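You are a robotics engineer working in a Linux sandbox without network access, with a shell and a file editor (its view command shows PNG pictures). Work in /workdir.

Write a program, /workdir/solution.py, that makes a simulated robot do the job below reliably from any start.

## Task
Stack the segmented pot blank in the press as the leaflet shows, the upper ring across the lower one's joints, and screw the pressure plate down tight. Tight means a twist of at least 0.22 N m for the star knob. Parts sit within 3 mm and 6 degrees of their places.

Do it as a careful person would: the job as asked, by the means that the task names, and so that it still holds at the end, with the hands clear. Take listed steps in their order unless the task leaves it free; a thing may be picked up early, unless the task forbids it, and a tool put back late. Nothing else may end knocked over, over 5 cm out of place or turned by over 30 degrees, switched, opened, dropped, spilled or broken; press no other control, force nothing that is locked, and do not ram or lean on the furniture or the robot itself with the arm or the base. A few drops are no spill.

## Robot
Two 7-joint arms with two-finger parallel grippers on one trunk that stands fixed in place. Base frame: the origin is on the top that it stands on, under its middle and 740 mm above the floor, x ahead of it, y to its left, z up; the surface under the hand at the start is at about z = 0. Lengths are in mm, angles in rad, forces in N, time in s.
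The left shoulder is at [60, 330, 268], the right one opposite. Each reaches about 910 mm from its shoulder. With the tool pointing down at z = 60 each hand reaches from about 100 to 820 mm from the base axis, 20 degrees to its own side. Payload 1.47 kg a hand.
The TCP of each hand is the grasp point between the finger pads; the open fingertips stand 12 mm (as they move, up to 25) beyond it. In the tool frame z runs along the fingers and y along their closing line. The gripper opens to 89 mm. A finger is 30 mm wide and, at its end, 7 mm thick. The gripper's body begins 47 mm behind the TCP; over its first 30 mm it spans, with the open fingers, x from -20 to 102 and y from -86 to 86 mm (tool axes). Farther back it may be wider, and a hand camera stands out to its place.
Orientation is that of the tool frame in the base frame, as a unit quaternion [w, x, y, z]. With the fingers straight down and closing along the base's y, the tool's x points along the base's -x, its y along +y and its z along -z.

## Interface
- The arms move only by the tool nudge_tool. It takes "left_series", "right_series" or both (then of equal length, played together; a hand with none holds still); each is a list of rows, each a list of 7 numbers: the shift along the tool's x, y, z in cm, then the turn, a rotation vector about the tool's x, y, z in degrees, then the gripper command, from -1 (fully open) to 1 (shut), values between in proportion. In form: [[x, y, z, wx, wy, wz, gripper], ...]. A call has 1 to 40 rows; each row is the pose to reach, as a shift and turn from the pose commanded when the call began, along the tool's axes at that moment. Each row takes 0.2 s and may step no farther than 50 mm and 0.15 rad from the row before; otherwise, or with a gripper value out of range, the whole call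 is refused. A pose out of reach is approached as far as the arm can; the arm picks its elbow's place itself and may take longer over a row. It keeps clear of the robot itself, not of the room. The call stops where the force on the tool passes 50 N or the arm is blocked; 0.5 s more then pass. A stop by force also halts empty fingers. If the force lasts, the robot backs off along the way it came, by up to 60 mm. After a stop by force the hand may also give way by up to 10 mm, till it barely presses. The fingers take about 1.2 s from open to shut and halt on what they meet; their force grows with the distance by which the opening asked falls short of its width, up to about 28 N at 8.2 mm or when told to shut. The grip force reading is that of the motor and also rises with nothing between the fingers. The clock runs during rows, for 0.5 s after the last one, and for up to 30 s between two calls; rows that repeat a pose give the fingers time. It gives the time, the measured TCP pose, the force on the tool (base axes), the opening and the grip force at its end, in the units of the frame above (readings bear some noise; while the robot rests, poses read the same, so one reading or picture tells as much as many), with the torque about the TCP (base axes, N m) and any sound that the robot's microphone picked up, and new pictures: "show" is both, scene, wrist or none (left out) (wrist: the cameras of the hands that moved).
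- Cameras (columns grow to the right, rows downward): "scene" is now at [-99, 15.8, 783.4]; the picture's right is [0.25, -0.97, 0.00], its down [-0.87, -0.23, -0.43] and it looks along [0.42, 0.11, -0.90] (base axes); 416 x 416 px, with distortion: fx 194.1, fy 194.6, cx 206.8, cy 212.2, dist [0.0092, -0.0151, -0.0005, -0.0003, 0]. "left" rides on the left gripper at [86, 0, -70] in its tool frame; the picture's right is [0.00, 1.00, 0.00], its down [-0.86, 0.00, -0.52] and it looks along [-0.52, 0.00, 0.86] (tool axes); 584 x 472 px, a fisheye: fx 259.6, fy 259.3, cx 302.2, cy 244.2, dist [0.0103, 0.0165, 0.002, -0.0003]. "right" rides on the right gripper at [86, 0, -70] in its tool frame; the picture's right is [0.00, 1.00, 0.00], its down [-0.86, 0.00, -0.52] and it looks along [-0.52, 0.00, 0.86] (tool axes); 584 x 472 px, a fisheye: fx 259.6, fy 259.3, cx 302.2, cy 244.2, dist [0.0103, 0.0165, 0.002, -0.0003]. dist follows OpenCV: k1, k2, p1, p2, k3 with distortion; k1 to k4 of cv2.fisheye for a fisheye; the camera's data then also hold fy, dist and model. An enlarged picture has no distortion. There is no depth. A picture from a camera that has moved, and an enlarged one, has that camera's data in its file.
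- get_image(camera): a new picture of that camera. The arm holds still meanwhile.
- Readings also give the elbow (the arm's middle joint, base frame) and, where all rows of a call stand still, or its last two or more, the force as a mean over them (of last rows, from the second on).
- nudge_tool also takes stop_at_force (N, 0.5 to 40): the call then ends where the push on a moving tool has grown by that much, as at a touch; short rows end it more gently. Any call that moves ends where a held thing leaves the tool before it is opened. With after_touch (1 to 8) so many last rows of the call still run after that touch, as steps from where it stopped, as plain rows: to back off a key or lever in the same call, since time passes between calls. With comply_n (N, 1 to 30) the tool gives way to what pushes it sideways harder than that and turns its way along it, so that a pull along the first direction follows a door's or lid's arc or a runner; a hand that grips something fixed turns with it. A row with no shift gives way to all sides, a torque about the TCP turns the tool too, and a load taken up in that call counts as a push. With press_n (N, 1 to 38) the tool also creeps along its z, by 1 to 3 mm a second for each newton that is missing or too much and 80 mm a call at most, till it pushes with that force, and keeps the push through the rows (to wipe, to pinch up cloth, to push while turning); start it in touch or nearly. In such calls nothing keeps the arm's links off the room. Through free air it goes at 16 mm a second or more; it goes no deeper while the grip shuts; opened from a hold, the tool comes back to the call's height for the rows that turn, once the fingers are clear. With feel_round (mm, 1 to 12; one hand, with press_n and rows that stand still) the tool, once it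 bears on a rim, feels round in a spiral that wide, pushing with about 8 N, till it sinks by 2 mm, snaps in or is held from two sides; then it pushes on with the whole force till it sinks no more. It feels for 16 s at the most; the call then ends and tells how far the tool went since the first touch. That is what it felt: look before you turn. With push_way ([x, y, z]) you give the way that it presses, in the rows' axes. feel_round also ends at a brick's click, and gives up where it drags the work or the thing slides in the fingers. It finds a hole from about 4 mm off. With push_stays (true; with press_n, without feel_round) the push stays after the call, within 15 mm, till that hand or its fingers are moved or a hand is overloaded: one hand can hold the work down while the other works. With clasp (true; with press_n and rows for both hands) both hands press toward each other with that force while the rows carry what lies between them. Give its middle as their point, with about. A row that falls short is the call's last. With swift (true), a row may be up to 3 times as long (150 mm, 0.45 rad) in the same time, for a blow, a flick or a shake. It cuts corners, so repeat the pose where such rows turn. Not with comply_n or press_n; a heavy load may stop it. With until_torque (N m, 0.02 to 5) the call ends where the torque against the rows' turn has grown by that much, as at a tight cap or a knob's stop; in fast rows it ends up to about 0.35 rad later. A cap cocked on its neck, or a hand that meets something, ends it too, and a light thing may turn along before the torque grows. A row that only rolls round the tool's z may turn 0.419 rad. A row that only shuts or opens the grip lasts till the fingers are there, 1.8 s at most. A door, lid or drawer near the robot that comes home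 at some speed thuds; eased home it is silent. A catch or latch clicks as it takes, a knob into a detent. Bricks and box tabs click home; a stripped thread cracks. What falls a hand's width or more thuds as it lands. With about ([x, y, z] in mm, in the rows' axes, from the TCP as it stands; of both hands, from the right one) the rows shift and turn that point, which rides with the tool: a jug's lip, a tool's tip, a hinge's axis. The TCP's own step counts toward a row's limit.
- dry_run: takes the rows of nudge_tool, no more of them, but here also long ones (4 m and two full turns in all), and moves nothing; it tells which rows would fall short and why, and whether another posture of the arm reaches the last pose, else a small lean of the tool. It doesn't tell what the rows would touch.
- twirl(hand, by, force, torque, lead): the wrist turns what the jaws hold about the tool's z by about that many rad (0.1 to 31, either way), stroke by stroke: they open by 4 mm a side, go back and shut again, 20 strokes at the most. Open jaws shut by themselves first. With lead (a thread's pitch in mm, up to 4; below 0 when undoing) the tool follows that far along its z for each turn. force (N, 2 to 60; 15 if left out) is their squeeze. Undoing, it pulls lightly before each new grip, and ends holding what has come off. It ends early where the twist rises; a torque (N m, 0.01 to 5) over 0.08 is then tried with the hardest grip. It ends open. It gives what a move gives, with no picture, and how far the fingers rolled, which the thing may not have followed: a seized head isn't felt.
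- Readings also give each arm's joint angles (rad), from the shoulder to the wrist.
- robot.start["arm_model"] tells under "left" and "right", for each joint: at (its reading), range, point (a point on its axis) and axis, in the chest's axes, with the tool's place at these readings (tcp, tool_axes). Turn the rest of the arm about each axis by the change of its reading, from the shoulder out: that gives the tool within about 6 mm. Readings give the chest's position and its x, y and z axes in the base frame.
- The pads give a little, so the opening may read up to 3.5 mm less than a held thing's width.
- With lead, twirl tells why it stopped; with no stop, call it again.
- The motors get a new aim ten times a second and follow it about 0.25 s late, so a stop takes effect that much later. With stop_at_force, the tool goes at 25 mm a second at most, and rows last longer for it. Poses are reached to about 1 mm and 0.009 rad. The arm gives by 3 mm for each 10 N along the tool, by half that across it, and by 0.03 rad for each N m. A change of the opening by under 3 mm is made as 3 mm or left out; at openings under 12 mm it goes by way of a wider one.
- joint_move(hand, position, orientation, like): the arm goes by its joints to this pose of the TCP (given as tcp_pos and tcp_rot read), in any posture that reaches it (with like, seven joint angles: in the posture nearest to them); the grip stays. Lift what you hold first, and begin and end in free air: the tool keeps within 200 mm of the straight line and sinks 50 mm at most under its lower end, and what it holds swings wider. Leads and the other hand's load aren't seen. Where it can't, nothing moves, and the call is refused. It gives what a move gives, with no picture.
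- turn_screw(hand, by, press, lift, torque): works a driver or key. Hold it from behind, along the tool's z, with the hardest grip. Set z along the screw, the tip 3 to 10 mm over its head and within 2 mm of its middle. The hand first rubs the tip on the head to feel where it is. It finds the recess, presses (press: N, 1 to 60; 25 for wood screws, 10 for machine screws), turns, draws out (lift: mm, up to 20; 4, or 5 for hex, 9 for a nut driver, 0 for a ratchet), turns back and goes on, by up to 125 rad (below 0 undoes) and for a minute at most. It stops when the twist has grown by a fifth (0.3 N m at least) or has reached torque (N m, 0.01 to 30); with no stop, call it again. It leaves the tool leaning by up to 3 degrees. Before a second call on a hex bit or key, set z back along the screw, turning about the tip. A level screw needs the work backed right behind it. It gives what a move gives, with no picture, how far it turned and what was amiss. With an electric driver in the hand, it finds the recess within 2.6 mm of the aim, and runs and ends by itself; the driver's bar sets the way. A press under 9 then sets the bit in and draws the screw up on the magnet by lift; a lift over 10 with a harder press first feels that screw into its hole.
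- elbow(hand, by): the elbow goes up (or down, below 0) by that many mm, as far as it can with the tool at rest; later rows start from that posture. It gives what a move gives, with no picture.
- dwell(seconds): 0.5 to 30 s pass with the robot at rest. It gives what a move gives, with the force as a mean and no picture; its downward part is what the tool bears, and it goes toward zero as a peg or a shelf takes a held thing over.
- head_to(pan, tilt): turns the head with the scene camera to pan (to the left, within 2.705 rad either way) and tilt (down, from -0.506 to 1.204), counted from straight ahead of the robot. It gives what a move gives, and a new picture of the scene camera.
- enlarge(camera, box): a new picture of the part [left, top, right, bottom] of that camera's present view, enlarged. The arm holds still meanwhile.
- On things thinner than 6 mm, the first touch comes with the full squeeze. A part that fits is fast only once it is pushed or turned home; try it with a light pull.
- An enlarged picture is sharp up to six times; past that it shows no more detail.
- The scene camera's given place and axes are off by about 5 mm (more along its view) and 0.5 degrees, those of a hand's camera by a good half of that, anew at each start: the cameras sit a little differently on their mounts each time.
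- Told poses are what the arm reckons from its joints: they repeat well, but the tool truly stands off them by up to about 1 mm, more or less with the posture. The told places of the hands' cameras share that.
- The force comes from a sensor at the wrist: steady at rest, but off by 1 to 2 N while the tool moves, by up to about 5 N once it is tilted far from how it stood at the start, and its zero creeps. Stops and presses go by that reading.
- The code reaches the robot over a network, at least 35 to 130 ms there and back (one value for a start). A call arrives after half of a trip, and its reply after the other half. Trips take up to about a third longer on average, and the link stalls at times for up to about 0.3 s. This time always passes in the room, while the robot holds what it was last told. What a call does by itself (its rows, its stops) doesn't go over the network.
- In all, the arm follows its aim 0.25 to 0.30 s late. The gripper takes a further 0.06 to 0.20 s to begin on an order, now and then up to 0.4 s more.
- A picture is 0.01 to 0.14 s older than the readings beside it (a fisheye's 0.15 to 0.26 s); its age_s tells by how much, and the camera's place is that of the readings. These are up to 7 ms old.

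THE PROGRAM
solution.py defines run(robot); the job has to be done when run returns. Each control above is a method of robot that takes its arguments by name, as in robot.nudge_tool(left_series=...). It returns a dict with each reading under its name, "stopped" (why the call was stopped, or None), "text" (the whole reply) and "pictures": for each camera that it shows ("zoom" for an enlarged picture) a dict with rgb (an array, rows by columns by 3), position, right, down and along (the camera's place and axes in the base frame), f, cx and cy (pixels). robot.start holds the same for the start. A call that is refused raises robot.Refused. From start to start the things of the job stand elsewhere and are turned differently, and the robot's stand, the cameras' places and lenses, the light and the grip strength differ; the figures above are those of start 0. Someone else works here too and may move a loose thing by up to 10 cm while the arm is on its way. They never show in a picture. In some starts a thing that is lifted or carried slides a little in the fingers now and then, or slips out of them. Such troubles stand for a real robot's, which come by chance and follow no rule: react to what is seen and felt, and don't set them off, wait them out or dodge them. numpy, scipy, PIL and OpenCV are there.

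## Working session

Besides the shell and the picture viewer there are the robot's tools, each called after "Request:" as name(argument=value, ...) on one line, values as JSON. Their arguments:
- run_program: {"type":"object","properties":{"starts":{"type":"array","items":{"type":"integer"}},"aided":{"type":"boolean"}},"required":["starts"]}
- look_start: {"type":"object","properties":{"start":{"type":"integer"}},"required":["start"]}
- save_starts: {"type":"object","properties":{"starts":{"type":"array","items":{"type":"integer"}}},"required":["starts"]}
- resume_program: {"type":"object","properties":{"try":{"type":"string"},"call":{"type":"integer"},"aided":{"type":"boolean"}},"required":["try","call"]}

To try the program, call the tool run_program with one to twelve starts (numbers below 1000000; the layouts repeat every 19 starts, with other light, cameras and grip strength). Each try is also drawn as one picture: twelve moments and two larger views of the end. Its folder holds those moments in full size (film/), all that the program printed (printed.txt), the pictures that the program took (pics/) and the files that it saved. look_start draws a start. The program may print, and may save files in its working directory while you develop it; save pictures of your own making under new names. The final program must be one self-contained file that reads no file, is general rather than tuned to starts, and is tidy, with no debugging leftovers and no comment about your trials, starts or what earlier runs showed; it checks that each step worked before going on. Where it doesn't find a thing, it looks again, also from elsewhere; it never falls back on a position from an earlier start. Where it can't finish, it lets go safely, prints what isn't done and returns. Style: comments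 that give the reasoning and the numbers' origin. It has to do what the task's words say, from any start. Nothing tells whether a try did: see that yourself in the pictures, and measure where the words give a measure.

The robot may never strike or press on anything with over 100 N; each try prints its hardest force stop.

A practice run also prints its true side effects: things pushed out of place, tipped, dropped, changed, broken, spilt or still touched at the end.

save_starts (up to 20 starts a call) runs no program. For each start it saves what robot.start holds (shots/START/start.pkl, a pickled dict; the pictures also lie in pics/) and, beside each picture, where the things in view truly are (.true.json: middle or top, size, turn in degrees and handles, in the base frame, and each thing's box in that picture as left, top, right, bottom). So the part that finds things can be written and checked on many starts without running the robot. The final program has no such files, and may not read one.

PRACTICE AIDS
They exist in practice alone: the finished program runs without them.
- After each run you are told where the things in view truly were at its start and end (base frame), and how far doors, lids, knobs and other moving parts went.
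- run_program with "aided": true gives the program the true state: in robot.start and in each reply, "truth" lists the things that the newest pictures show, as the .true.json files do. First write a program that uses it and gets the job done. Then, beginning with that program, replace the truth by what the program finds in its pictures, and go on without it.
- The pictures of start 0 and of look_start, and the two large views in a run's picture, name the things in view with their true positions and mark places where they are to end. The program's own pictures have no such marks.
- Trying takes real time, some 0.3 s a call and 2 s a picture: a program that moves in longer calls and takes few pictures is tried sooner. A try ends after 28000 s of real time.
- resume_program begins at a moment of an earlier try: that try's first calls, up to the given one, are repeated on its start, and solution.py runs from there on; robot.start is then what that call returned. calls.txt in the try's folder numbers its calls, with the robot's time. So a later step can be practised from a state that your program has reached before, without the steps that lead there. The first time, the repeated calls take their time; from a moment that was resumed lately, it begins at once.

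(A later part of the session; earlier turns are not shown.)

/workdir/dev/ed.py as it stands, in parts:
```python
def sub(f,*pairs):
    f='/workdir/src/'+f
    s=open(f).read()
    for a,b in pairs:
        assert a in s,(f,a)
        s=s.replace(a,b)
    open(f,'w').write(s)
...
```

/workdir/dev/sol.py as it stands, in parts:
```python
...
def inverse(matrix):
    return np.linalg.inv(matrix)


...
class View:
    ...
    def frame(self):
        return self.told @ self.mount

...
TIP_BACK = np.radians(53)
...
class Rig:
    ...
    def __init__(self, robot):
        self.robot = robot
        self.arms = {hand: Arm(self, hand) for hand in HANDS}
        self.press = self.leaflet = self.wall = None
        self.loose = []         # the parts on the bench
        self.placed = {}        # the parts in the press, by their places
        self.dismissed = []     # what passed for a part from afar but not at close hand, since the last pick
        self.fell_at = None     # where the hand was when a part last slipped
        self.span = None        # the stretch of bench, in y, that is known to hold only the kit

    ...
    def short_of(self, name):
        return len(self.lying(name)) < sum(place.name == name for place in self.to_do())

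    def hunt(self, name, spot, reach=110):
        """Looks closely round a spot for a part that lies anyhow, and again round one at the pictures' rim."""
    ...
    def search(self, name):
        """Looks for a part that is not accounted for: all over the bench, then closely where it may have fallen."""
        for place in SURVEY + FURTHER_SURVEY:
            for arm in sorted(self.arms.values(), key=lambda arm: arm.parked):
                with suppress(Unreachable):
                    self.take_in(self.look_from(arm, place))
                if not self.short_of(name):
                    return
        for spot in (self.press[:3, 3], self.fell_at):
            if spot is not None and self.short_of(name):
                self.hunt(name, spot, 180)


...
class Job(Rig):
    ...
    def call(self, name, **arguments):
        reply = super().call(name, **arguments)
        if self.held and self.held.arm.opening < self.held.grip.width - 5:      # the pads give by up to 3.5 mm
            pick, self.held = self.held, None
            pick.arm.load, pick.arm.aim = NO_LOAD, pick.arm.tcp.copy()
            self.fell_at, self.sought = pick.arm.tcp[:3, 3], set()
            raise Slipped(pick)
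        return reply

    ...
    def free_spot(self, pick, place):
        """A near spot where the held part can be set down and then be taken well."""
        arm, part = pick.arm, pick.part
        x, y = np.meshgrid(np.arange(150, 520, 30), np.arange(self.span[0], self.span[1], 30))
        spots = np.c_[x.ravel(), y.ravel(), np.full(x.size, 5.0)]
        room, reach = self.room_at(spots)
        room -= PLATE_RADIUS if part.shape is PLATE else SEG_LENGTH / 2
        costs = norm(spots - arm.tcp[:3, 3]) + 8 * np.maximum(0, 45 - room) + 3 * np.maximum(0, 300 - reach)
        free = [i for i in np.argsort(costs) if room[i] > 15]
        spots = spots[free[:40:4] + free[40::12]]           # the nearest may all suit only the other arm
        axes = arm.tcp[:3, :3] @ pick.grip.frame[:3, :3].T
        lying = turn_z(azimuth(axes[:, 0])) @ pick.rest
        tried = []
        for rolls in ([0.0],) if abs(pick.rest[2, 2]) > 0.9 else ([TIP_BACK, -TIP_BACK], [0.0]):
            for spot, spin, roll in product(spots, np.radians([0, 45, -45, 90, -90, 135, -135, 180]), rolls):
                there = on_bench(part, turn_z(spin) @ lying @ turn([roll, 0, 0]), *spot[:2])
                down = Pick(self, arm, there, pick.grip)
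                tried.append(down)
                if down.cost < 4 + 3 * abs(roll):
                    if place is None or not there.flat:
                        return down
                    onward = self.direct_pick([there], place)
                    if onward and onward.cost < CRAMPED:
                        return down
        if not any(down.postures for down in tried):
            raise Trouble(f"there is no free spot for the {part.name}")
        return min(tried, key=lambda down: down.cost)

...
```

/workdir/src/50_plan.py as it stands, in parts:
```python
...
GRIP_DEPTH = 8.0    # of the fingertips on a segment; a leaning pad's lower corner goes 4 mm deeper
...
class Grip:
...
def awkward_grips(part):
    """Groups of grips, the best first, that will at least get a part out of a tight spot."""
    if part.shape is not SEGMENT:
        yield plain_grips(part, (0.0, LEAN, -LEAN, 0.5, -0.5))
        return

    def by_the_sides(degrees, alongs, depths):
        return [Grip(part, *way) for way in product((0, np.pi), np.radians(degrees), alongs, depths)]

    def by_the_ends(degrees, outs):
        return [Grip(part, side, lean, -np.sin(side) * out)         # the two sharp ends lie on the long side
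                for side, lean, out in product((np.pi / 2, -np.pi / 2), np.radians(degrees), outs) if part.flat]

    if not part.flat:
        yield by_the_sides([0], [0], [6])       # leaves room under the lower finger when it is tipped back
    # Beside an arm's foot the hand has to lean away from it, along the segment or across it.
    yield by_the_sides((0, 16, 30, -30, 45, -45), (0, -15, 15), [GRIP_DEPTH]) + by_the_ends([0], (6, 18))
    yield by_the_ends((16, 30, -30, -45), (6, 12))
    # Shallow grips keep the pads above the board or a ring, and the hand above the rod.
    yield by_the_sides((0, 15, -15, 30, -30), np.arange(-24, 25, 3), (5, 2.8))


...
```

```bash
cd /workdir; cat src/40_motion.py; cat dev/t_base.py dev/t_base2.py; cat dev/debug.py; cat dev/build.sh
```

```text
# ------------------------------------------------------------------------------------------------
# Moving an arm
# ------------------------------------------------------------------------------------------------
FULL_OPENING = 88.8
TOUCH = 4.0         # twice what the force reading is off by while the tool moves
NO_LOAD = np.zeros((0, 4))
CAMERA_IN_TOOL = pose((86, 0, -70), np.array([[0, -0.8557, -0.5175], [1, 0, 0], [0, -0.5175, 0.8557]]))

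# Upper arm upright, shoulder housing turned backwards, forearm out to the arm's own side: the
# least in the way of the other arm, with the hand higher than anything on the bench.
PARKED = np.array([-2.5, 0.04, 1.3, 1.65, 0.0, 1.7, 0.0])


def camera_at(place, side, lean):
    """The tool's pose that puts its camera at this place."""
    tool = pose(axes=tool_axes(side, lean))
    return shifted(tool, place - (tool @ CAMERA_IN_TOOL)[:3, 3])


class Arm:
    """One arm: its readings, the pose that it was last told, and its ways to move."""

    def __init__(self, rig, hand):
        self.rig, self.hand = rig, hand
        self.kinematics = Kinematics(rig.robot.start, hand)
        self.read(rig.robot.start)
        self.aim = self.tcp.copy()
        self.asked_opening = FULL_OPENING
        self.load = NO_LOAD                 # balls, in the tool frame, that cover what it holds
        self.mount = np.eye(4)              # where its camera truly sits, from where it is told to
        self.press = None                   # the press as this arm sees it, its own small errors included
        self.parked = False
        self.lens = rig.robot.start["pictures"][hand]
        self.random = np.random.default_rng(0)

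    def read(self, reply):
        w, x, y, z = reply[self.hand + "_tcp_rot"]
        self.tcp = pose(reply[self.hand + "_tcp_pos"], Rotation.from_quat([x, y, z, w]).as_matrix())
        self.posture = np.array(reply[self.hand + "_joint angles"])
        self.opening = reply[self.hand + "_gripper_width"]

    @property
    def other(self):
        return self.rig.arms["left" if self.hand == "right" else "right"]

    # Room ---------------------------------------------------------------------------------------
    def clearances(self, postures, in_tool, solids, other_posture, pads=True):
        """For each posture, the gap to the robot itself and the gap to the things in the room."""
        middles, radii, numbers = self.kinematics.balls(postures, in_tool)
        others, other_radii, _ = self.other.kinematics.balls(other_posture[None], hand_balls(FULL_OPENING))
        moving = numbers >= 2
        to_robot = np.minimum(own_clearance(middles, radii, numbers), ball_gaps(
            middles[:, moving], radii[moving],
            np.vstack([others[0], MAST_BALLS[:, :3]]), np.r_[other_radii, MAST_BALLS[:, 3]]))
        counted = np.r_[LINK_BALLS[:, 0] >= 3, pads | (in_tool[:, 2] < -20)]
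        middles, radii = middles[:, counted], radii[counted]
        to_room = middles[..., 2].copy()
        for solid in solids:
            low = middles[..., 2] - radii < solid.corners()[:, 2].max() + 40
            to_room[low] = np.minimum(to_room[low], solid.distance(middles[low]))
        return to_robot, (to_room - radii).min(1)

    def postures_for(self, poses, opening, solids, pads=True):
        """The postures at the first pose from which the tool can go on through the other poses.

        They come as (cost, posture), cheapest first, with the other arm as it will be parked. The
        controller keeps some 20 mm from the robot's body, so the cost rises steeply as the gap
        between the balls shrinks towards that. The pads may be left out where they are meant to
        come close to things.
        """
        kinematics = self.kinematics
        postures = np.vstack([kinematics.seeds(poses[-1]), self.posture])
        costs = np.zeros(len(postures))
        parked = self.other.posture if self.other.parked else PARKED
        for number, goal in enumerate(poses[::-1]):
            solved, reached = kinematics.solve(goal, postures)
            if number:
                reached &= np.abs(solved - postures).max(1) < 1.0
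            postures, costs = solved[reached], costs[reached]
            if not len(postures):
                return []
            to_robot, to_room = self.clearances(postures, hand_balls(opening), solids, parked, pads)
            slack = kinematics.slack(postures)
            costs = np.maximum(costs, 0.25 * np.maximum(0, 45 - to_robot) + 0.1 * np.maximum(0, 25 - to_room)
                               + 20 * np.maximum(0, 0.25 - slack) + 5 * np.maximum(0, 0.7 - postures[:, 3]))
            fine = (to_robot > 8) & (to_room > 6) & (slack > 0.04)
            postures, costs = postures[fine], costs[fine]
            if not len(postures):
                return []
        # Plain postures are best: the elbow up, the wrist not rolled over.
        costs += 0.8 * np.abs(postures[:, 2]) + 0.6 * np.abs(postures[:, 4])
        return [(costs[i], postures[i]) for i in np.argsort(costs)]

    def gaps_now(self, postures):
        in_tool = np.vstack([hand_balls(self.opening), self.load])
        return self.clearances(postures, in_tool, self.rig.solids(), self.other.posture)

    # Long moves, by the joints --------------------------------------------------------------------
    def leg_is_clear(self, start, end, needed):
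        count = int(np.max(np.abs(end - start) * [30, 30, 20, 20, 10, 10, 6])) + 2   # steps of about 20 mm
        gaps = self.gaps_now(np.linspace(start, end, count))
        return all(gap.min() >= least for gap, least in zip(gaps, needed))

    def route(self, goal, direct):
        """Postures to pass through on a clear way to the goal: straight, or by one or two more."""
        start = self.posture
        needed = [min(want, gap.min() - 3) for want, gap in zip((28, 18), self.gaps_now(np.array([start, goal])))]
        if direct and self.leg_is_clear(start, goal, needed):
            return [goal]
        routes = []
        for rise in (50, 100, 160, 250):
            ends = np.array([start, goal, (start + goal) / 2])
            raised, reached = self.kinematics.solve(shifted(self.kinematics.tool_poses(ends), rise * UP), ends)
            routes += [[raised[i] for i in pick] for pick in ([0], [1], [2], [0, 1]) if reached[pick].all()]
        spread = 0.3 + 0.25 * np.abs(goal - start)
        for _ in range(150):
            ends = [start + (goal - start) * self.random.uniform(low, low + 0.5) for low in (0, 0.5)]
            routes.append([end + spread * self.random.normal(size=7) for end in ends][self.random.integers(2):])
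        routes = [route for route in routes if self.kinematics.slack(np.array(route)).min() > 0.1]
        routes.sort(key=lambda route: norm(np.diff([start, *route, goal], axis=0) * [3, 3, 2, 2, 1, 1, 0.3]).sum()
                    + 0.5 * len(route))
        for route in routes if direct else routes[self.random.integers(1, 6):]:
            stops = [start, *route, goal]
            if all(self.leg_is_clear(a, b, needed) for a, b in zip(stops, stops[1:])):
                return stops[1:]
        raise Unreachable(f"the {self.hand} arm finds no clear way")

    def joint_leg(self, posture, halvings=4):
        """One leg, in halves if the tool would stray too far for joint_move or the leg is refused."""
        path = self.kinematics.tool_poses(np.linspace(self.posture, posture, 12))
        places = path[:, :3, 3]
        strays = norm(places - np.linspace(places[0], places[-1], 12)).max()
        sinks = min(places[0, 2], places[-1, 2]) - places[:, 2].min()
        if strays < 130 and sinks < 30 or not halvings:
            x, y, z, w = Rotation.from_matrix(path[-1, :3, :3]).as_quat().tolist()
            try:
                reply = self.rig.call("joint_move", hand=self.hand, position=places[-1].tolist(),
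                                      orientation=[w, x, y, z], like=posture.tolist())
            except self.rig.robot.Refused as refusal:
                if not halvings or np.abs(posture - self.posture).max() < 0.4:
                    raise Unreachable(f"the {self.hand} arm may not go there ({refusal})") from refusal
            else:
                self.aim = self.tcp.copy() if reply["stopped"] else path[-1]
                if reply["stopped"]:
                    raise Trouble(f"the {self.hand} arm was stopped on its way ({reply['stopped']})")
                return
        self.joint_leg((self.posture + posture) / 2, halvings - 1)
        self.joint_leg(posture, halvings - 1)

    def follow_route(self, postures):
        """Goes to the first of these postures to which there is a way; each is tried twice."""
        self.parked = False
        for posture, direct in product(postures, (True, False)):
            try:
                for stop in self.route(posture, direct):
                    self.joint_leg(stop)
                return
            except Unreachable as caught:
                trouble = caught
        raise trouble

    def park(self):
        if not self.parked:
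            self.follow_route([PARKED, PARKED])
            self.parked = True
            debug("parked", self.hand, np.round(self.posture, 2).tolist())

    def travel(self, options):
        """Goes to the plainest of some (cost, posture) that is near at hand, the other arm parked."""
        if not options:
            raise Unreachable(f"the {self.hand} arm cannot reach a pose")
        unlike = []
        for _, posture in sorted(options, key=lambda option: option[0] + 0.3 * norm(option[1] - self.posture)):
            if all(norm(posture - other) > 0.6 for other in unlike):
                unlike.append(posture)
        self.other.park()
        self.follow_route(unlike[:3])

    def travel_to(self, goal):
        self.travel(self.postures_for([goal], self.opening, self.rig.solids()))

    # Short moves, along straight lines ------------------------------------------------------------
    def rows(self, goal, step):
        shift = self.aim[:3, :3].T @ (goal[:3, 3] - self.aim[:3, 3])
        twist = turn_between(self.aim[:3, :3], goal[:3, :3])
        count = int(max(norm(shift) / step, norm(twist) / 0.12)) + 1
        grip = 1 - 2 * self.asked_opening / FULL_OPENING
        return [[*(shift * share / 10).tolist(), *np.degrees(twist * share).tolist(), grip]
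                for share in np.linspace(0, 1, min(count, 39) + 1)[1:]]

    def can_move(self, goal):
        reply = self.rig.robot.dry_run(**{self.hand + "_series": self.rows(goal, 30)})
        return "fall short" not in reply["text"]

    def move(self, goal, guard=None, step=30.0, **options):
        """Goes straight to the goal, or to a touch of that many N; tells whether it was stopped."""
        if guard:
            options["stop_at_force"] = guard
        reply = self.rig.call("nudge_tool", show="none", **{self.hand + "_series": self.rows(goal, step)}, **options)
        lost = reply["stopped"] or norm(self.tcp[:3, 3] - goal[:3, 3]) > 4
        # A stop leaves the commanded pose where the tool got to. The commanded axes are known
        # better than they read, unless the stop came in the middle of a turn.
        turned = norm(turn_between(self.tcp[:3, :3], goal[:3, :3])) > 0.02
        self.aim = pose(self.tcp[:3, 3], (self.tcp if turned else goal)[:3, :3]) if lost else goal.copy()
        return bool(lost)

    def shift(self, by, **options):
        return self.move(shifted(self.aim, by), **options)

    def feel(self, goal, step, guard=TOUCH):
        """Goes to the goal unless something is in the way; tells whether something was.

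        A jerk of the arm can pass for a touch, so a touch counts when it comes again at one spot.
        """
        for _ in range(5):
            before = self.tcp[:3, 3]
            if not self.move(goal, guard=guard, step=step):
                return False
            if norm(self.tcp[:3, 3] - before) < 1.5:
                break
        return True

    def settle(self, place, **options):
        """Takes out the joints' dead band (about 0.5 mm at the tool) with small level moves."""
        for _ in range(3):
            error = (place - self.tcp[:3, 3]) * [1, 1, 0]
            if norm(error) < 0.4 or self.shift(0.8 * error, **options):
                break

    def set_opening(self, opening):
        if opening != self.asked_opening:
            self.asked_opening = opening
            self.move(self.aim)

    # Seeing ---------------------------------------------------------------------------------------
    def look(self, points=None):
        """A picture from the hand's camera: all of its view, or enlarged round the given points."""
        self.rig.call("dwell", seconds=0.5)     # a picture is up to 0.26 s old, and the arm follows late
        if points is None:
            picture = self.rig.robot.get_image(camera=self.hand)["pictures"][self.hand]
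        else:
            pixels = project(self.lens, self.tcp @ CAMERA_IN_TOOL, points)
            height, width = self.lens["rgb"].shape[:2]
            low = np.clip(pixels.min(0), 0, [width - 40, height - 40])
            high = np.clip(pixels.max(0), low + 40, [width, height])
            picture = self.rig.robot.enlarge(camera=self.hand, box=[int(v) for v in (*low, *high)])["pictures"]["zoom"]
        return self.view(picture)

    def view(self, picture):
        return View(picture, self.mount, hand_solids(self.tcp, self.opening))


import sys,time; sys.path.insert(0,'/workdir/dev')
from t_detect import *
class Rb: pass
def job_of(n):
    r=Rb(); r.start=start(n); r.Refused=KeyError
    j=Job(r); j.press=pickle.load(open('/workdir/dev/presses.pkl','rb'))[n]; T=truth(n)
    L=[t for t in T if t['name']=='leaflet'][0]
    j.leaflet=level_pose(L['centre'][0]-96.5,L['centre'][1],0,np.radians(L['yaw']+90)); j.wall=760
    j.span=j.press[1,3]+np.array([-750.,750.])
    for a in j.arms.values(): a.press=j.press
    return j
def best(j,part,grips,k=1):
    P=[Pick(j,a,part,g) for g in grips for a in j.arms.values()]
    P=sorted([p for p in P if p.postures],key=lambda p:p.cost+p.grip.weakness)
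    return ' '.join('%s%.1f(%d,%d,%d)'%(p.arm.hand[0],p.cost,np.degrees(p.tag[1]),np.degrees(p.tag[2]),p.tag[3]) for p in P[:k]) or '-'
if __name__=='__main__':
  j=job_of(4)
  for x,y,yaw in ((121,417,158),(125,-257,140),(115,431,113),(18,-221,-109),(134,-225,64)):
    part=Part('maple',level_pose(x,y,0,np.radians(yaw))); j.loose=[part]; print(x,y,yaw)
    t0=time.time()
    for g in awkward_grips(part): print('   awkward',len(g),best(j,part,g,4))
    for lean in (16,-16,30,-30,45,-45):
        print('   ends',lean,best(j,part,[Grip(part,side,np.radians(lean),-np.sin(side)*out) for side in (np.pi/2,-np.pi/2) for out in (6,12,18)],3))
    for lean in (0,30,-30,45,-45,60,-60):
        print('   press',lean,best(j,part,[Grip(part,side,np.radians(lean),0.,0.) for side in np.arange(8)*np.pi/4],3))
    print(time.time()-t0)
from t_base import *
j=job_of(4); part_i=int(sys.argv[1])
def tag(p): return '%s%4.1f(%4d,%3d,%3d,%d)'%(p.arm.hand[0],p.cost,np.degrees(p.tag[1]),np.degrees(p.tag[2]),p.tag[3],p.tag[4]) if p else '-'
side=(1,-1)[part_i]
for r in (88,105):
  for az in (-110,-60,0,50,100):
    c=np.array([60,330*side,0])+r*heading(np.radians(az*side)); row=[]
    for rel in (90,-90,45,-45,135,0):
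        part=Part('maple',level_pose(*c[:2],0,np.radians(az*side+rel)))
        if norm(part.solids()[0].corners()[:,:2]-[60,330*side]).min()<66: continue
        j.loose=[part]; row.append('%4d:'%rel+tag(j.awkward_pick([part])))
    print(r,az,c[:2].round(),' '.join(row),flush=True)
def debug(*things):
    def show(t):
        if isinstance(t,np.ndarray) and t.shape==(4,4):
            return '(%.1f %.1f %.1f | %.1f %.1f %.1f)'%(*t[:3,3],*np.degrees(Rotation.from_matrix(t[:3,:3]).as_rotvec()))
        if isinstance(t,np.ndarray): return '['+' '.join('%.1f'%v for v in t.ravel())+']'
        if isinstance(t,(float,np.floating)): return '%.2f'%t
        if isinstance(t,(tuple,list)): return '<'+' '.join(show(v) for v in t)+'>'
        return str(t)
    with open('debug.txt','a') as f: f.write('%d '%CALLS[0]+' '.join(show(t) for t in things)+'\n')
CALLS=[0]
_call=Rig.call
def _counted(self,name,**kw):
    r=_call(self,name,**kw); CALLS[0]=r['t']
    if r['stopped']: debug('STOP',name,r['stopped'].split('; the comm')[0].replace('the force on the tool changed by as much as was asked','F'),len(kw.get('left_series') or kw.get('right_series') or []),*[(a.tcp[:3,3],a.force) for a in self.arms.values() if not a.parked])
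    return r
Rig.call=_counted
_print=print
def print(*a): debug('PRINT',*a); _print(*a)
_call2=Rig.call
def _refusing(self,name,**kw):
    try: return _call2(self,name,**kw)
    except self.robot.Refused as e:
        if name=='joint_move':
            a=self.arms[kw['hand']]; path=np.linspace(a.posture,kw['like'],15); g=a.gaps_now(path)[0]
            debug('REFUSED',str(e)[:50],kw['hand'],np.round(a.posture,2).tolist(),np.round(kw['like'],2).tolist(),np.array(kw['position']),'gaps',g[0],g.min(),g[-1])
        else: debug('REFUSED',name,str(e)[:150])
        raise
Rig.call=_refusing
_fill=Job.fill
def _keeping(self,place):
    import pickle,os
    S=dict(press=self.press,leaflet=self.leaflet,span=self.span,loose=[(p.name,p.frame,p.doubt) for p in self.loose],
           placed={k.title:p.frame for k,p in self.placed.items()},arms={h:(a.press,a.mount,a.aim,a.asked_opening,a.parked) for h,a in self.arms.items()})
    pickle.dump(S,open('state_%04d.pkl'%CALLS[0],'wb')); debug('FILL',place.title)
    return _fill(self,place)
Job.fill=_keeping
_read=Arm.read
def _reading(self,reply):
    _read(self,reply); self.force=np.array(reply[self.hand+"_ft_force"])
Arm.read=_reading
#!/bin/bash
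# build.sh [extra files appended]; with no extras the debug lines are stripped
cd /workdir
python - "$@" <<'PY'
import sys,glob,re
parts=[open(f).read().strip('\n') for f in sorted(glob.glob('src/[0-9]*.py'))]
text='\n\n\n'.join(parts)+'\n'
open('dev/sol.py','w').write(text)
if len(sys.argv)==1:
    text=re.sub(r'(?m)^ *debug\(.*\)\n','',text)
    assert 'debug' not in text
text+=''.join('\n\n'+open(f).read() for f in sys.argv[1:])
compile(text,'solution.py','exec')
open('solution.py','w').write(text)
PY
```

```bash
cd /workdir; python - <<'E'
import sys; sys.path.insert(0,'dev')
from ed import *
sub('50_plan.py',('''    yield by_the_sides((0, 16, 30, -30, 45, -45), (0, -15, 15), [GRIP_DEPTH]) + by_the_ends([0], (6, 18))
    yield by_the_ends((16, 30, -30, -45), (6, 12))
''','''    yield (by_the_sides((0, 16, 30, -30, 45, -45), (0, -15, 15), [GRIP_DEPTH])
           + by_the_ends([0], (6, 18)) + by_the_ends((16, 30, -30, -45), (6, 12)))
'''))
E
dev/build.sh dev/debug.py; cd dev; (timeout 550 python t_base2.py 0 > /tmp/b0.txt & timeout 550 python t_base2.py 1 > /tmp/b1.txt; wait); cat /tmp/b0.txt /tmp/b1.txt
```

```text
88 -110 [ 30. 247.]   90:r 4.0( -90, 16, 12,8)  -90:r 7.6(  90, 29, -6,8)
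88 -60 [104. 254.]   90:r 1.2( -90, 29, 12,8)  -90:r 5.1(  90, 29, -6,8)
88 0 [148. 330.]   90:r 1.0( -90, 29, 12,8)  -90:r 4.8(  90, 29, -6,8)
88 50 [117. 397.]   90:l 2.7( -90, 29, 12,8)  -90:l 7.3(  90, 29, -6,8)
88 100 [ 45. 417.]   90:l 3.5( -90, 29, 12,8)  -90:l 7.3(  90, 29, -6,8)
105 -110 [ 24. 231.]   90:r 1.5( -90, 16, 12,8)  -90:r 4.3(  90, 16, -6,8)   45:r 4.5(   0, 16, 15,8)  -45:r 4.9(   0, 16, 15,8)  135:r 4.9( 180, 16, 15,8)    0:r 1.5(   0, 16, 15,8)
105 -60 [113. 239.]   90:r 0.2( -90, 16,  6,8)  -90:r 1.5(  90, 29, -6,8)   45:r 4.0( 180,-29,-15,8)  -45:r 3.8(   0, 29, 15,8)  135:r 3.8( 180, 29, 15,8)    0:r 0.2(   0, 16, 15,8)
105 0 [165. 330.]   90:r 0.2( -90, 16, 12,8)  -90:r 1.2(  90, 29, -6,8)   45:l 4.6( 180,-45,-15,8)  -45:r 4.0(   0, 29, 15,8)  135:r 4.0( 180, 29, 15,8)    0:r 0.2(   0, 16, 15,8)
105 50 [127. 410.]   90:l 1.5( -90, 29,  6,8)  -90:l 3.0(  90, 29, -6,8)   45:l 4.6( 180,-45,-15,8)  -45:l 5.0(   0, 29, 15,8)  135:l 5.0( 180, 29, 15,8)    0:l 1.2(   0, 29, 15,8)
105 100 [ 42. 433.]   90:l 1.6( -90, 29, 12,8)  -90:l 3.7(  90, 29, -6,8)   45:l 4.2( 180,-45,-15,8)  -45:l 5.0( 180,-45,-15,8)  135:l 5.0(   0,-45,-15,8)    0:l 1.2(   0, 29, 15,8)
88 -110 [  30. -247.]   90:l 4.1( -90, 16, 12,8)  -90:l 7.7(  90, 29, -6,8)
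88 -60 [ 104. -254.]   90:l 1.3( -90, 29, 12,8)  -90:l 5.1(  90, 29, -6,8)
88 0 [ 148. -330.]   90:l 1.1( -90, 29, 12,8)  -90:l 4.9(  90, 29, -6,8)
88 50 [ 117. -397.]   90:r 3.5( -90, 29, 12,8)  -90:r 7.3(  90, 29, -6,8)
88 100 [  45. -417.]   90:r 3.4( -90, 29, 12,8)  -90:r 7.3(  90, 29, -6,8)
105 -110 [  24. -231.]   90:l 1.5( -90, 16, 12,8)  -90:l 4.3(  90, 16, -6,8)   45:l 4.9(   0, 16, 15,8)  -45:l 4.5(   0, 16, 15,8)  135:l 4.5( 180, 16, 15,8)    0:l 1.5(   0, 16, 15,8)
105 -60 [ 113. -239.]   90:l 0.2( -90, 16,  6,8)  -90:l 1.5(  90, 29, -6,8)   45:l 3.9(   0, 29, 15,8)  -45:l 3.8(   0, 29, 15,8)  135:l 3.8( 180, 29, 15,8)    0:l 0.2(   0, 16, 15,8)
105 0 [ 165. -330.]   90:l 0.2( -90, 16, 12,8)  -90:l 1.3(  90, 29, -6,8)   45:l 3.8(   0, 29, 15,8)  -45:r 4.4( 180,-45,-15,8)  135:r 4.4(   0,-45,-15,8)    0:l 0.2(   0, 16, 15,8)
105 50 [ 127. -410.]   90:r 1.6( -90, 29, 12,8)  -90:r 3.7(  90, 29, -6,8)   45:r 4.8( 180,-45,-15,8)  -45:r 4.6( 180,-45,-15,8)  135:r 4.6(   0,-45,-15,8)    0:r 1.2(   0, 29, 15,8)
105 100 [  42. -433.]   90:r 1.6( -90, 29, 12,8)  -90:r 3.6(  90, 29, -6,8)   45:r 5.1( 180,-29,-15,8)  -45:r 4.6( 180,-45,-15,8)  135:r 4.6(   0,-45,-15,8)    0:r 1.1(   0, 29, 15,8)
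```

```bash
cd /workdir; python - <<'E'
import sys; sys.path.insert(0,'dev')
from ed import *
sub('60_bench.py',('''        self.fell_at = None     # where the hand was when a part last slipped
''','''        self.fell = {}          # by name, the frame from which such a part last slipped
'''),('''        for spot in (self.press[:3, 3], self.fell_at):
            if spot is not None and self.short_of(name):
                self.hunt(name, spot, 180)
''','''        for frame in (self.press, self.fell.get(name)):
            if frame is not None and self.short_of(name):
                self.hunt(name, frame[:3, 3], 180)
'''))
sub('70_job.py',('''            self.fell_at, self.sought = pick.arm.tcp[:3, 3], set()
''','''            self.fell[pick.part.name], self.sought = pick.arm.tcp @ inverse(pick.grip.frame), set()
'''),('''        tried = []
        for rolls in ([0.0],) if abs(pick.rest[2, 2]) > 0.9 else ([TIP_BACK, -TIP_BACK], [0.0]):
            for spot, spin, roll in product(spots, np.radians([0, 45, -45, 90, -90, 135, -135, 180]), rolls):
''','''        # A segment on its side has most likely rolled about its length, which tells which face was its top.
        length = self.fell.get(part.name, part.frame)[:3, 0]
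        back = np.copysign(TIP_BACK, -pick.rest[2, 1] * (part.frame[:3, 0] @ length))
        tried = []
        for roll in (0.0,) if abs(pick.rest[2, 2]) > 0.9 else (back, -back, 0.0):
            for spot, spin in product(spots, np.radians([0, 45, -45, 90, -90, 135, -135, 180])):
'''))
E
grep -n "fell_at" -r src dev/*.py | grep -v "final_\|sol.py"; dev/build.sh dev/debug.py; sed -n 1,123p src/15_shapes.py
```

```text
dev/drops2.py:18:    self.fell_at,self.sought=arm.tcp[:3,3],set()
dev/drops3.py:14:    self.fell_at,self.sought=arm.tcp[:3,3],set()
dev/drops5.py:21:        debug('DROP',spot); job.fell_at,job.sought=arm.tcp[:3,3],set()
dev/drops6.py:15:    self.fell_at,self.sought=arm.tcp[:3,3],set()
# ------------------------------------------------------------------------------------------------
# The shapes of the things
# ------------------------------------------------------------------------------------------------
BEVEL = 0.8     # the wood's edges are eased: its outline shows this far from the top and the bottom


def straight_edges(outline, z, spacing):
    """Rows of a point and a direction along the outline's sides, sparing the corners."""
    corners = at_height(outline, z)
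    rows = []
    for a, b in zip(corners, np.roll(corners, -1, axis=0)):
        length = norm(b - a)
        steps = np.linspace(2.5, length - 2.5, int(length / spacing) + 1)
        rows.append(np.c_[a + steps[:, None] * unit(b - a), np.tile(unit(b - a), (len(steps), 1))])
    return np.vstack(rows)


def round_edges(outline, z):
    return np.c_[at_height(outline, z), at_height(unit(np.roll(outline, -1, 0) - np.roll(outline, 1, 0)), 0.0)]


def six_lobes(radius, swing, corners):
    return circle(1.0, corners) * (radius + swing * np.cos(np.arange(corners) * 12 * np.pi / corners))[:, None]


class Shape:
    """A thing in its own frame: its bulk, its clear edges, and the turn after which it repeats."""

    def __init__(self, solids, edges, period, rests=(np.eye(4),)):
        self.solids, self.edges, self.period, self.rests = solids, np.vstack(edges), period, rests
        self.middle = UP * solids[-1].top / 2

    def at(self, frame):
        return [solid.moved(frame) for solid in self.solids]


# A segment lies along its x with the long side towards -y. One that fell may rest on a side.
SHORT_HALF = SEG_LENGTH / 2 - SEG_WIDTH * np.tan(np.pi / 6)
TRAPEZOID = np.array([[-SEG_LENGTH / 2, -SEG_WIDTH / 2], [SEG_LENGTH / 2, -SEG_WIDTH / 2],
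                      [SHORT_HALF, SEG_WIDTH / 2], [-SHORT_HALF, SEG_WIDTH / 2]])
SEGMENT = Shape(
    [Prism(TRAPEZOID, 0, SEG_HEIGHT)],
    [straight_edges(TRAPEZOID, z, 2.5) for z in (BEVEL, SEG_HEIGHT - BEVEL)], 2 * np.pi,
    [np.eye(4)] + [pose((0, side * SEG_HEIGHT / 2, SEG_WIDTH / 2), turn([side * np.pi / 2, 0, 0])) for side in (1, -1)])

PLATE = Shape(
    [Prism(circle(PLATE_RADIUS), 0, PLATE_THICK), Prism(circle(HUB_RADIUS, 24), PLATE_THICK, HUB_TOP)],
    [round_edges(circle(PLATE_RADIUS, 72), z) for z in (BEVEL, PLATE_THICK - BEVEL)]
    + [round_edges(circle(HUB_RADIUS, 36), HUB_TOP - BEVEL), round_edges(circle(PLATE_BORE, 18), HUB_TOP)], 0.01)

# The knob is a star with a chamfer of 2 mm, on a round boss. Its dark bore is its clearest mark.
KNOB = Shape(
    [Prism(circle(23, 6), BOSS_HEIGHT, KNOB_HEIGHT - 2), Prism(circle(BOSS_RADIUS, 12), 0, BOSS_HEIGHT),
     Prism(circle(21, 6), KNOB_HEIGHT - 2, KNOB_HEIGHT)],
    [round_edges(six_lobes(21.9, 1.15, 48), z) for z in (BOSS_HEIGHT, KNOB_HEIGHT - 2)]
    + [round_edges(six_lobes(5.8, 0.3, 24), KNOB_HEIGHT)]
    + [round_edges(circle(radius, 24), 0) for radius in (5.5, BOSS_RADIUS)], np.pi / 3)

# The press's frame lies on the bench under the rod, with x towards a walnut label.
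BOARD_OUTLINE = rectangle(-BOARD_HALF, BOARD_HALF, -BOARD_HALF, BOARD_HALF)
LABEL_EDGES = straight_edges(rectangle(-0.5, 0.5, -0.5, 0.5) * LABEL_SIZE + [RING_RADIUS, 0], BOARD_TOP, 6)
PRESS = Shape(
    [Prism(BOARD_OUTLINE, 0, BOARD_TOP), Prism(circle(ROD_RADIUS, 12), BOARD_TOP, ROD_TOP)],
    [straight_edges(BOARD_OUTLINE * (1 - 0.4 / BOARD_HALF), BOARD_TOP - 1.2, 6),
     round_edges(circle(ROD_RADIUS - 1, 16), ROD_TOP)]
    + [LABEL_EDGES @ np.kron(np.eye(2), turn_z(i * np.pi / 3).T) for i in range(6)], np.pi / 2)

# The leaflet is a tent of card; its frame lies at the middle of the front foot, with x to the back.
SIDEWAYS = pose(axes=np.array([[0, 0, 1], [1, 0, 0], [0, 1, 0]]))       # draws an outline in y and z out along x
LEAFLET = Prism(np.array([[-LEAFLET_DEPTH, 0], [0, 0], [-LEAFLET_TOP * np.tan(LEAFLET_LEAN), LEAFLET_TOP],
                          [-LEAFLET_DEPTH, LEAFLET_TOP]]), -LEAFLET_HALF, LEAFLET_HALF,
                pose(axes=turn_z(np.pi / 2)) @ SIDEWAYS)


def shape_of(name):
    return {"plate": PLATE, "knob": KNOB}.get(name, SEGMENT)


class Part:
    """A loose part: its name (a wood, plate or knob), where it was last seen, and how well."""

    def __init__(self, name, frame, doubt=0.0, studied=False):
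        self.name, self.frame, self.doubt, self.shape = name, frame, doubt, shape_of(name)
        self.studied = studied      # whether close pictures from several sides tell how it lies
        self.failed = set()         # the ways to take it that came to nothing where it now lies

    @property
    def middle(self):
        return apply(self.frame, self.shape.middle)

    @property
    def stray(self):
        """Whether it lies on or against something, aslant or the wrong way up."""
        return self.studied and (self.frame[2, 2] < 0.99 or self.frame[2, 3] > 5)

    @property
    def overturned(self):
        return self.frame[2, 2] < -0.5

    @property
    def flat(self):
        return self.shape is not SEGMENT or self.frame[2, 2] > abs(self.frame[2, 1])

    @property
    def up(self):
        """The way that its uppermost face looks; for a knob on its rim, the way that its top does."""
        axis = self.frame[:3, 2 if self.flat else 1]
        return axis * np.sign(axis[2] + 0.5)

    def levelled(self):
        righting = unit(np.cross(self.up, UP)) * np.arccos(min(self.up[2], 1.0))
        return Part(self.name, turned_about(self.middle, righting, self.frame))

    def solids(self):
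        return self.shape.at(self.frame)

    def heights(self):
        return np.concatenate([solid.corners()[:, 2] for solid in self.solids()])

    def overlaps(self, other):
        """Whether the two would lie in each other, so that they are one thing seen twice."""
        reach = max(PLATE_RADIUS if part.shape is PLATE else SEG_WIDTH for part in (self, other))
        return norm(self.middle - other.middle) < reach - 2
```

Request:
run_program(starts=[42,43])

```text
start 42: the program ran to its end; ended at 883 s after 488 calls; force stops 0; side effects: none; picture: runs/030_start42/film.png
truly, at the start (base frame, mm): walnut segment middle [522.0, 453.0, 11.0], turned -128.0 degrees; walnut segment middle [200.0, -13.0, 11.0], turned 22.0 degrees; maple segment middle [121.0, 417.0, 11.0], turned 158.0 degrees; maple segment middle [174.0, -135.0, 11.0], turned 75.0 degrees; padauk segment middle [151.0, 87.0, 11.0], turned 21.0 degrees; padauk segment middle [367.0, 302.0, 11.0], turned -100.0 degrees; walnut segment middle [276.0, -217.0, 11.0], turned -16.0 degrees; walnut segment middle [449.0, -169.0, 11.0], turned -146.0 degrees; maple segment middle [280.0, 408.0, 11.0], turned 153.0 degrees; maple segment middle [388.0, -82.0, 11.0], turned -28.0 degrees; padauk segment middle [484.0, 201.0, 11.0], turned -80.0 degrees; padauk segment middle [200.0, 191.0, 11.0], turned 74.0 degrees; pressure plate middle [340.0, -369.0, 16.0], turned -72.0 degrees; star knob middle [400.0, 460.0, 12.0], turned -157.0 degrees; leaflet middle [625.0, 74.0, 133.0], turned -88.0 degrees
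truly, at the end (base frame, mm): walnut segment middle [400.0, 91.0, 29.0], turned 90.0 degrees; walnut segment middle [394.0, 116.0, 51.0], turned 120.0 degrees; maple segment middle [350.0, 39.0, 51.0], turned 0.0 degrees; maple segment middle [375.0, 134.0, 29.0], turned 150.0 degrees; padauk segment middle [305.0, 115.0, 51.0], turned -120.0 degrees; padauk segment middle [325.0, 134.0, 29.0], turned -150.0 degrees; walnut segment middle [300.0, 90.0, 29.0], turned -90.0 degrees; walnut segment middle [305.0, 65.0, 51.0], turned -60.0 degrees; maple segment middle [350.0, 141.0, 51.0], turned -180.0 degrees; maple segment middle [325.0, 47.0, 29.0], turned -30.0 degrees; padauk segment middle [393.0, 64.0, 51.0], turned 60.0 degrees; padauk segment middle [375.0, 47.0, 29.0], turned 30.0 degrees; pressure plate middle [350.0, 90.0, 78.0], turned 43.0 degrees; star knob middle [350.0, 90.0, 106.0], turned -147.0 degrees; cork guard middle [275.0, 735.0, 12.0], turned 90.0 degrees; cork guard middle [275.0, 790.0, 12.0], turned 90.0 degrees
At the second walnut segment of the upper ring: the fingers missed the walnut.
At the second walnut segment of the upper ring: the walnut is not where it was.
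The blank is stacked and the knob is tight.

start 43: the program ran to its end; ended at 775 s after 443 calls; force stops 0; side effects: none; picture: runs/030_start43/film.png
truly, at the start (base frame, mm): walnut segment middle [200.0, 358.0, 11.0], turned 149.0 degrees; walnut segment middle [129.0, -160.0, 11.0], turned 132.0 degrees; maple segment middle [273.0, 533.0, 11.0], turned -142.0 degrees; maple segment middle [193.0, -75.0, 11.0], turned 165.0 degrees; padauk segment middle [293.0, -38.0, 11.0], turned -71.0 degrees; padauk segment middle [444.0, 386.0, 11.0], turned -139.0 degrees; walnut segment middle [395.0, -87.0, 11.0], turned 82.0 degrees; walnut segment middle [458.0, 19.0, 11.0], turned -42.0 degrees; maple segment middle [437.0, 630.0, 11.0], turned 92.0 degrees; maple segment middle [200.0, 198.0, 11.0], turned 81.0 degrees; padauk segment middle [425.0, 498.0, 11.0], turned -167.0 degrees; padauk segment middle [280.0, 466.0, 11.0], turned 177.0 degrees; pressure plate middle [382.0, -220.0, 16.0], turned 94.0 degrees; star knob middle [340.0, 384.0, 12.0], turned 82.0 degrees; leaflet middle [624.0, 190.0, 133.0], turned -90.0 degrees
truly, at the end (base frame, mm): walnut segment middle [306.0, 165.0, 51.0], turned -60.0 degrees; walnut segment middle [400.0, 190.0, 29.0], turned 90.0 degrees; maple segment middle [375.0, 234.0, 29.0], turned 150.0 degrees; maple segment middle [324.0, 147.0, 29.0], turned -30.0 degrees; padauk segment middle [374.0, 147.0, 29.0], turned 30.0 degrees; padauk segment middle [306.0, 216.0, 51.0], turned -120.0 degrees; walnut segment middle [300.0, 191.0, 29.0], turned -90.0 degrees; walnut segment middle [395.0, 216.0, 51.0], turned 120.0 degrees; maple segment middle [350.0, 241.0, 51.0], turned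 180.0 degrees; maple segment middle [350.0, 140.0, 51.0], turned 0.0 degrees; padauk segment middle [325.0, 234.0, 29.0], turned -150.0 degrees; padauk segment middle [395.0, 166.0, 51.0], turned 60.0 degrees; pressure plate middle [350.0, 191.0, 78.0], turned -112.0 degrees; star knob middle [350.0, 190.0, 106.0], turned -131.0 degrees; cork guard middle [275.0, 835.0, 12.0], turned 90.0 degrees; steel spike middle [410.0, 840.0, 52.0], turned 90.0 degrees
At the first padauk segment of the lower ring: the padauk is not where it was.
The blank is stacked and the knob is tight.
```

```bash
cd /workdir; grep -n "pick\|REFUSED\|PRINT\|put aside\|STOP" runs/030_start42/debug.txt | grep -v "STOP nudge_tool F" | cut -c1-200 | head -50; echo; grep -n "pick\|REFUSED\|PRINT\|put aside" runs/030_start43/debug.txt | cut -c1-200| head -40
```

```text
9:75 pick walnut left <3.14 0.28 0.00 8.00> 41.00 0.13 (522.0 453.5 -0.0 | -0.0 0.0 -127.9) 2.53
15:101 STOP nudge_tool stopped in row 7 (left hand): F 8 <[400.7 85.2 58.2] [-0.7 0.3 0.5]>
16:102 STOP nudge_tool stopped in row 4 (left hand): F 4 <[400.6 85.1 58.1] [-0.4 0.3 0.5]>
22:113 pick walnut left <0 0.28 0.00 8.00> 41.00 0.14 (277.3 -216.1 -0.0 | -0.0 -0.0 -15.0) 2.39
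28:137 STOP nudge_tool stopped in row 8 (left hand): F 8 <[300.7 84.9 56.8] [-0.2 -0.3 0.7]>
34:148 pick maple left <3.14 0.28 0.00 8.00> 41.00 0.09 (174.6 -135.6 0.0 | 0.0 -0.0 75.7) 3.57
40:178 STOP nudge_tool stopped in row 8 (left hand): F 8 <[379.7 131.3 57.0] [0.1 -0.2 0.8]>
46:189 pick maple left <0 0.28 0.00 8.00> 41.00 0.08 (388.6 -81.3 -0.0 | 0.0 -0.0 -28.1) 3.39
57:222 pick padauk left <3.14 0.28 0.00 8.00> 41.00 0.27 (366.6 302.4 0.0 | -0.0 0.0 -99.5) 3.09
69:263 pick padauk right <0 0.28 0.00 8.00> 41.00 0.51 (200.2 190.4 0.0 | -0.0 -0.0 74.8) 2.75
75:284 STOP nudge_tool stopped in row 8 (right hand): F 8 <[379.2 48.8 55.5] [0.1 0.4 0.4]>
88:310 pick walnut right <0 0.00 0.00 8.00> 41.00 0.00 (199.4 -12.6 -0.0 | 0.0 -0.0 21.7) 2.48
99:346 pick walnut right <3.14 0.00 0.00 8.00> 41.00 0.00 (448.0 -168.2 -0.0 | 0.0 -0.0 -146.8) 2.22
101:354 PRINT At the second walnut segment of the upper ring: the fingers missed the walnut.
104:368 PRINT At the second walnut segment of the upper ring: the walnut is not where it was.
107:395 pick walnut right <3.14 0.00 0.00 8.00> 41.00 0.00 (456.1 -111.3 -0.0 | 0.0 -0.0 -145.5) 2.21
119:431 pick maple left <3.14 0.28 0.00 8.00> 41.00 0.64 (281.0 407.7 0.0 | 0.0 0.0 153.6) 3.85
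125:456 STOP nudge_tool stopped in row 4 (left hand): F 4 <[355.6 140.9 78.6] [0.1 0.5 0.7]>
131:470 pick maple left <-1.57 0.52 12.00 8.00> 88.00 1.85 (120.6 416.5 0.0 | 0.0 0.0 159.0) 2.44
133:487 STOP nudge_tool stopped in row 9 (left hand): F 9 <[319.9 481.6 29.2] [0.2 0.4 0.5]>
134:488 STOP nudge_tool stopped in row 3 (left hand): F 3 <[319.9 481.5 29.2] [0.0 0.5 1.2]>
135:488 put aside (300.0 488.7 -0.0 | 0.0 0.0 68.9) [0.5 0.2 0.1]
137:501 pick maple left <3.14 0.00 0.00 8.00> 41.00 0.00 (301.5 487.5 0.0 | 0.0 -0.0 68.7) 3.55
143:524 STOP nudge_tool stopped in row 4 (left hand): F 4 <[350.3 39.4 78.6] [0.4 0.5 0.6]>
150:545 pick padauk right <3.14 0.00 0.00 8.00> 41.00 1.09 (151.2 85.9 -0.0 | -0.0 0.0 20.6) 2.84
156:575 STOP nudge_tool stopped in row 4 (right hand): F 4 <[305.6 115.3 78.5] [0.1 0.5 0.6]>
162:586 pick padauk right <0 0.00 0.00 8.00> 41.00 1.51 (484.4 199.4 0.0 | -0.0 0.0 -80.4) 2.75
168:612 STOP nudge_tool stopped in row 4 (right hand): F 4 <[394.0 64.7 79.9] [0.1 0.5 0.5]>
181:640 pick plate right <5.24 0.00 0.00 8.00> 57.00 0.09 (340.0 -369.9 -0.0 | -0.0 -0.0 0.0) 2.97
189:679 pick knob left <4.19 0.00 0.00 8.00> 61.00 0.50 (400.1 459.0 -0.0 | -0.0 0.0 23.7) 2.72
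194:704 STOP nudge_tool stopped in row 3 (left hand): F 6 <[351.0 89.6 137.3] [0.6 -0.5 0.4]>
198:876 STOP twirl the twist at the wrist rose to the torque asked for 0 <[349.6 90.1 127.5] [0.2 0.4 -0.1]>
201:883 PRINT The blank is stacked and the knob is tight.

9:76 pick walnut left <3.14 0.28 0.00 8.00> 41.00 0.10 (128.8 -160.3 -0.0 | -0.0 0.0 131.8) 2.77
22:111 pick walnut left <0 0.28 0.00 8.00> 41.00 0.27 (394.7 -86.3 -0.0 | 0.0 -0.0 81.7) 2.58
35:145 pick maple left <3.14 0.28 0.00 8.00> 41.00 0.03 (272.9 533.7 0.0 | -0.0 -0.0 -142.2) 4.00
47:174 pick maple left <0 0.28 0.00 8.00> 41.00 0.32 (192.4 -74.6 0.0 | -0.0 0.0 164.5) 3.93
59:210 PRINT At the first padauk segment of the lower ring: the padauk is not where it was.
61:214 pick padauk left <3.14 0.28 0.00 8.00> 41.00 0.06 (343.5 542.0 0.0 | 0.0 0.0 -165.7) 2.78
73:248 pick padauk left <0 0.28 0.00 8.00> 41.00 0.05 (292.9 -38.1 -0.0 | 0.0 -0.0 -70.8) 2.89
92:298 pick walnut left <0 0.00 0.00 8.00> 41.00 0.00 (459.0 19.3 -0.0 | -0.0 -0.0 -42.9) 2.31
105:341 pick walnut right <3.14 0.28 0.00 8.00> 41.00 0.70 (200.0 359.8 0.0 | -0.0 0.0 148.9) 2.45
117:378 pick maple left <3.14 0.00 0.00 8.00> 41.00 0.50 (437.2 630.0 0.0 | 0.0 0.0 92.0) 3.64
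130:414 pick maple right <0 0.00 0.00 8.00> 41.00 1.82 (199.4 199.4 0.0 | 0.0 -0.0 81.0) 3.65
142:450 pick padauk left <3.14 0.00 0.00 8.00> 41.00 0.50 (444.4 386.7 -0.0 | 0.0 0.0 -138.9) 2.84
154:481 pick padauk left <3.14 0.28 0.00 8.00> 41.00 0.12 (280.6 466.0 0.0 | 0.0 0.0 177.0) 2.88
173:530 pick plate left <3.14 0.00 0.00 8.00> 57.00 0.00 (381.9 -220.5 -0.0 | -0.0 0.0 0.0) 3.32
182:568 pick knob left <2.09 0.00 0.00 8.00> 61.00 0.00 (339.9 384.7 0.0 | 0.0 0.0 21.8) 2.88
196:774 PRINT The blank is stacked and the knob is tight.
```

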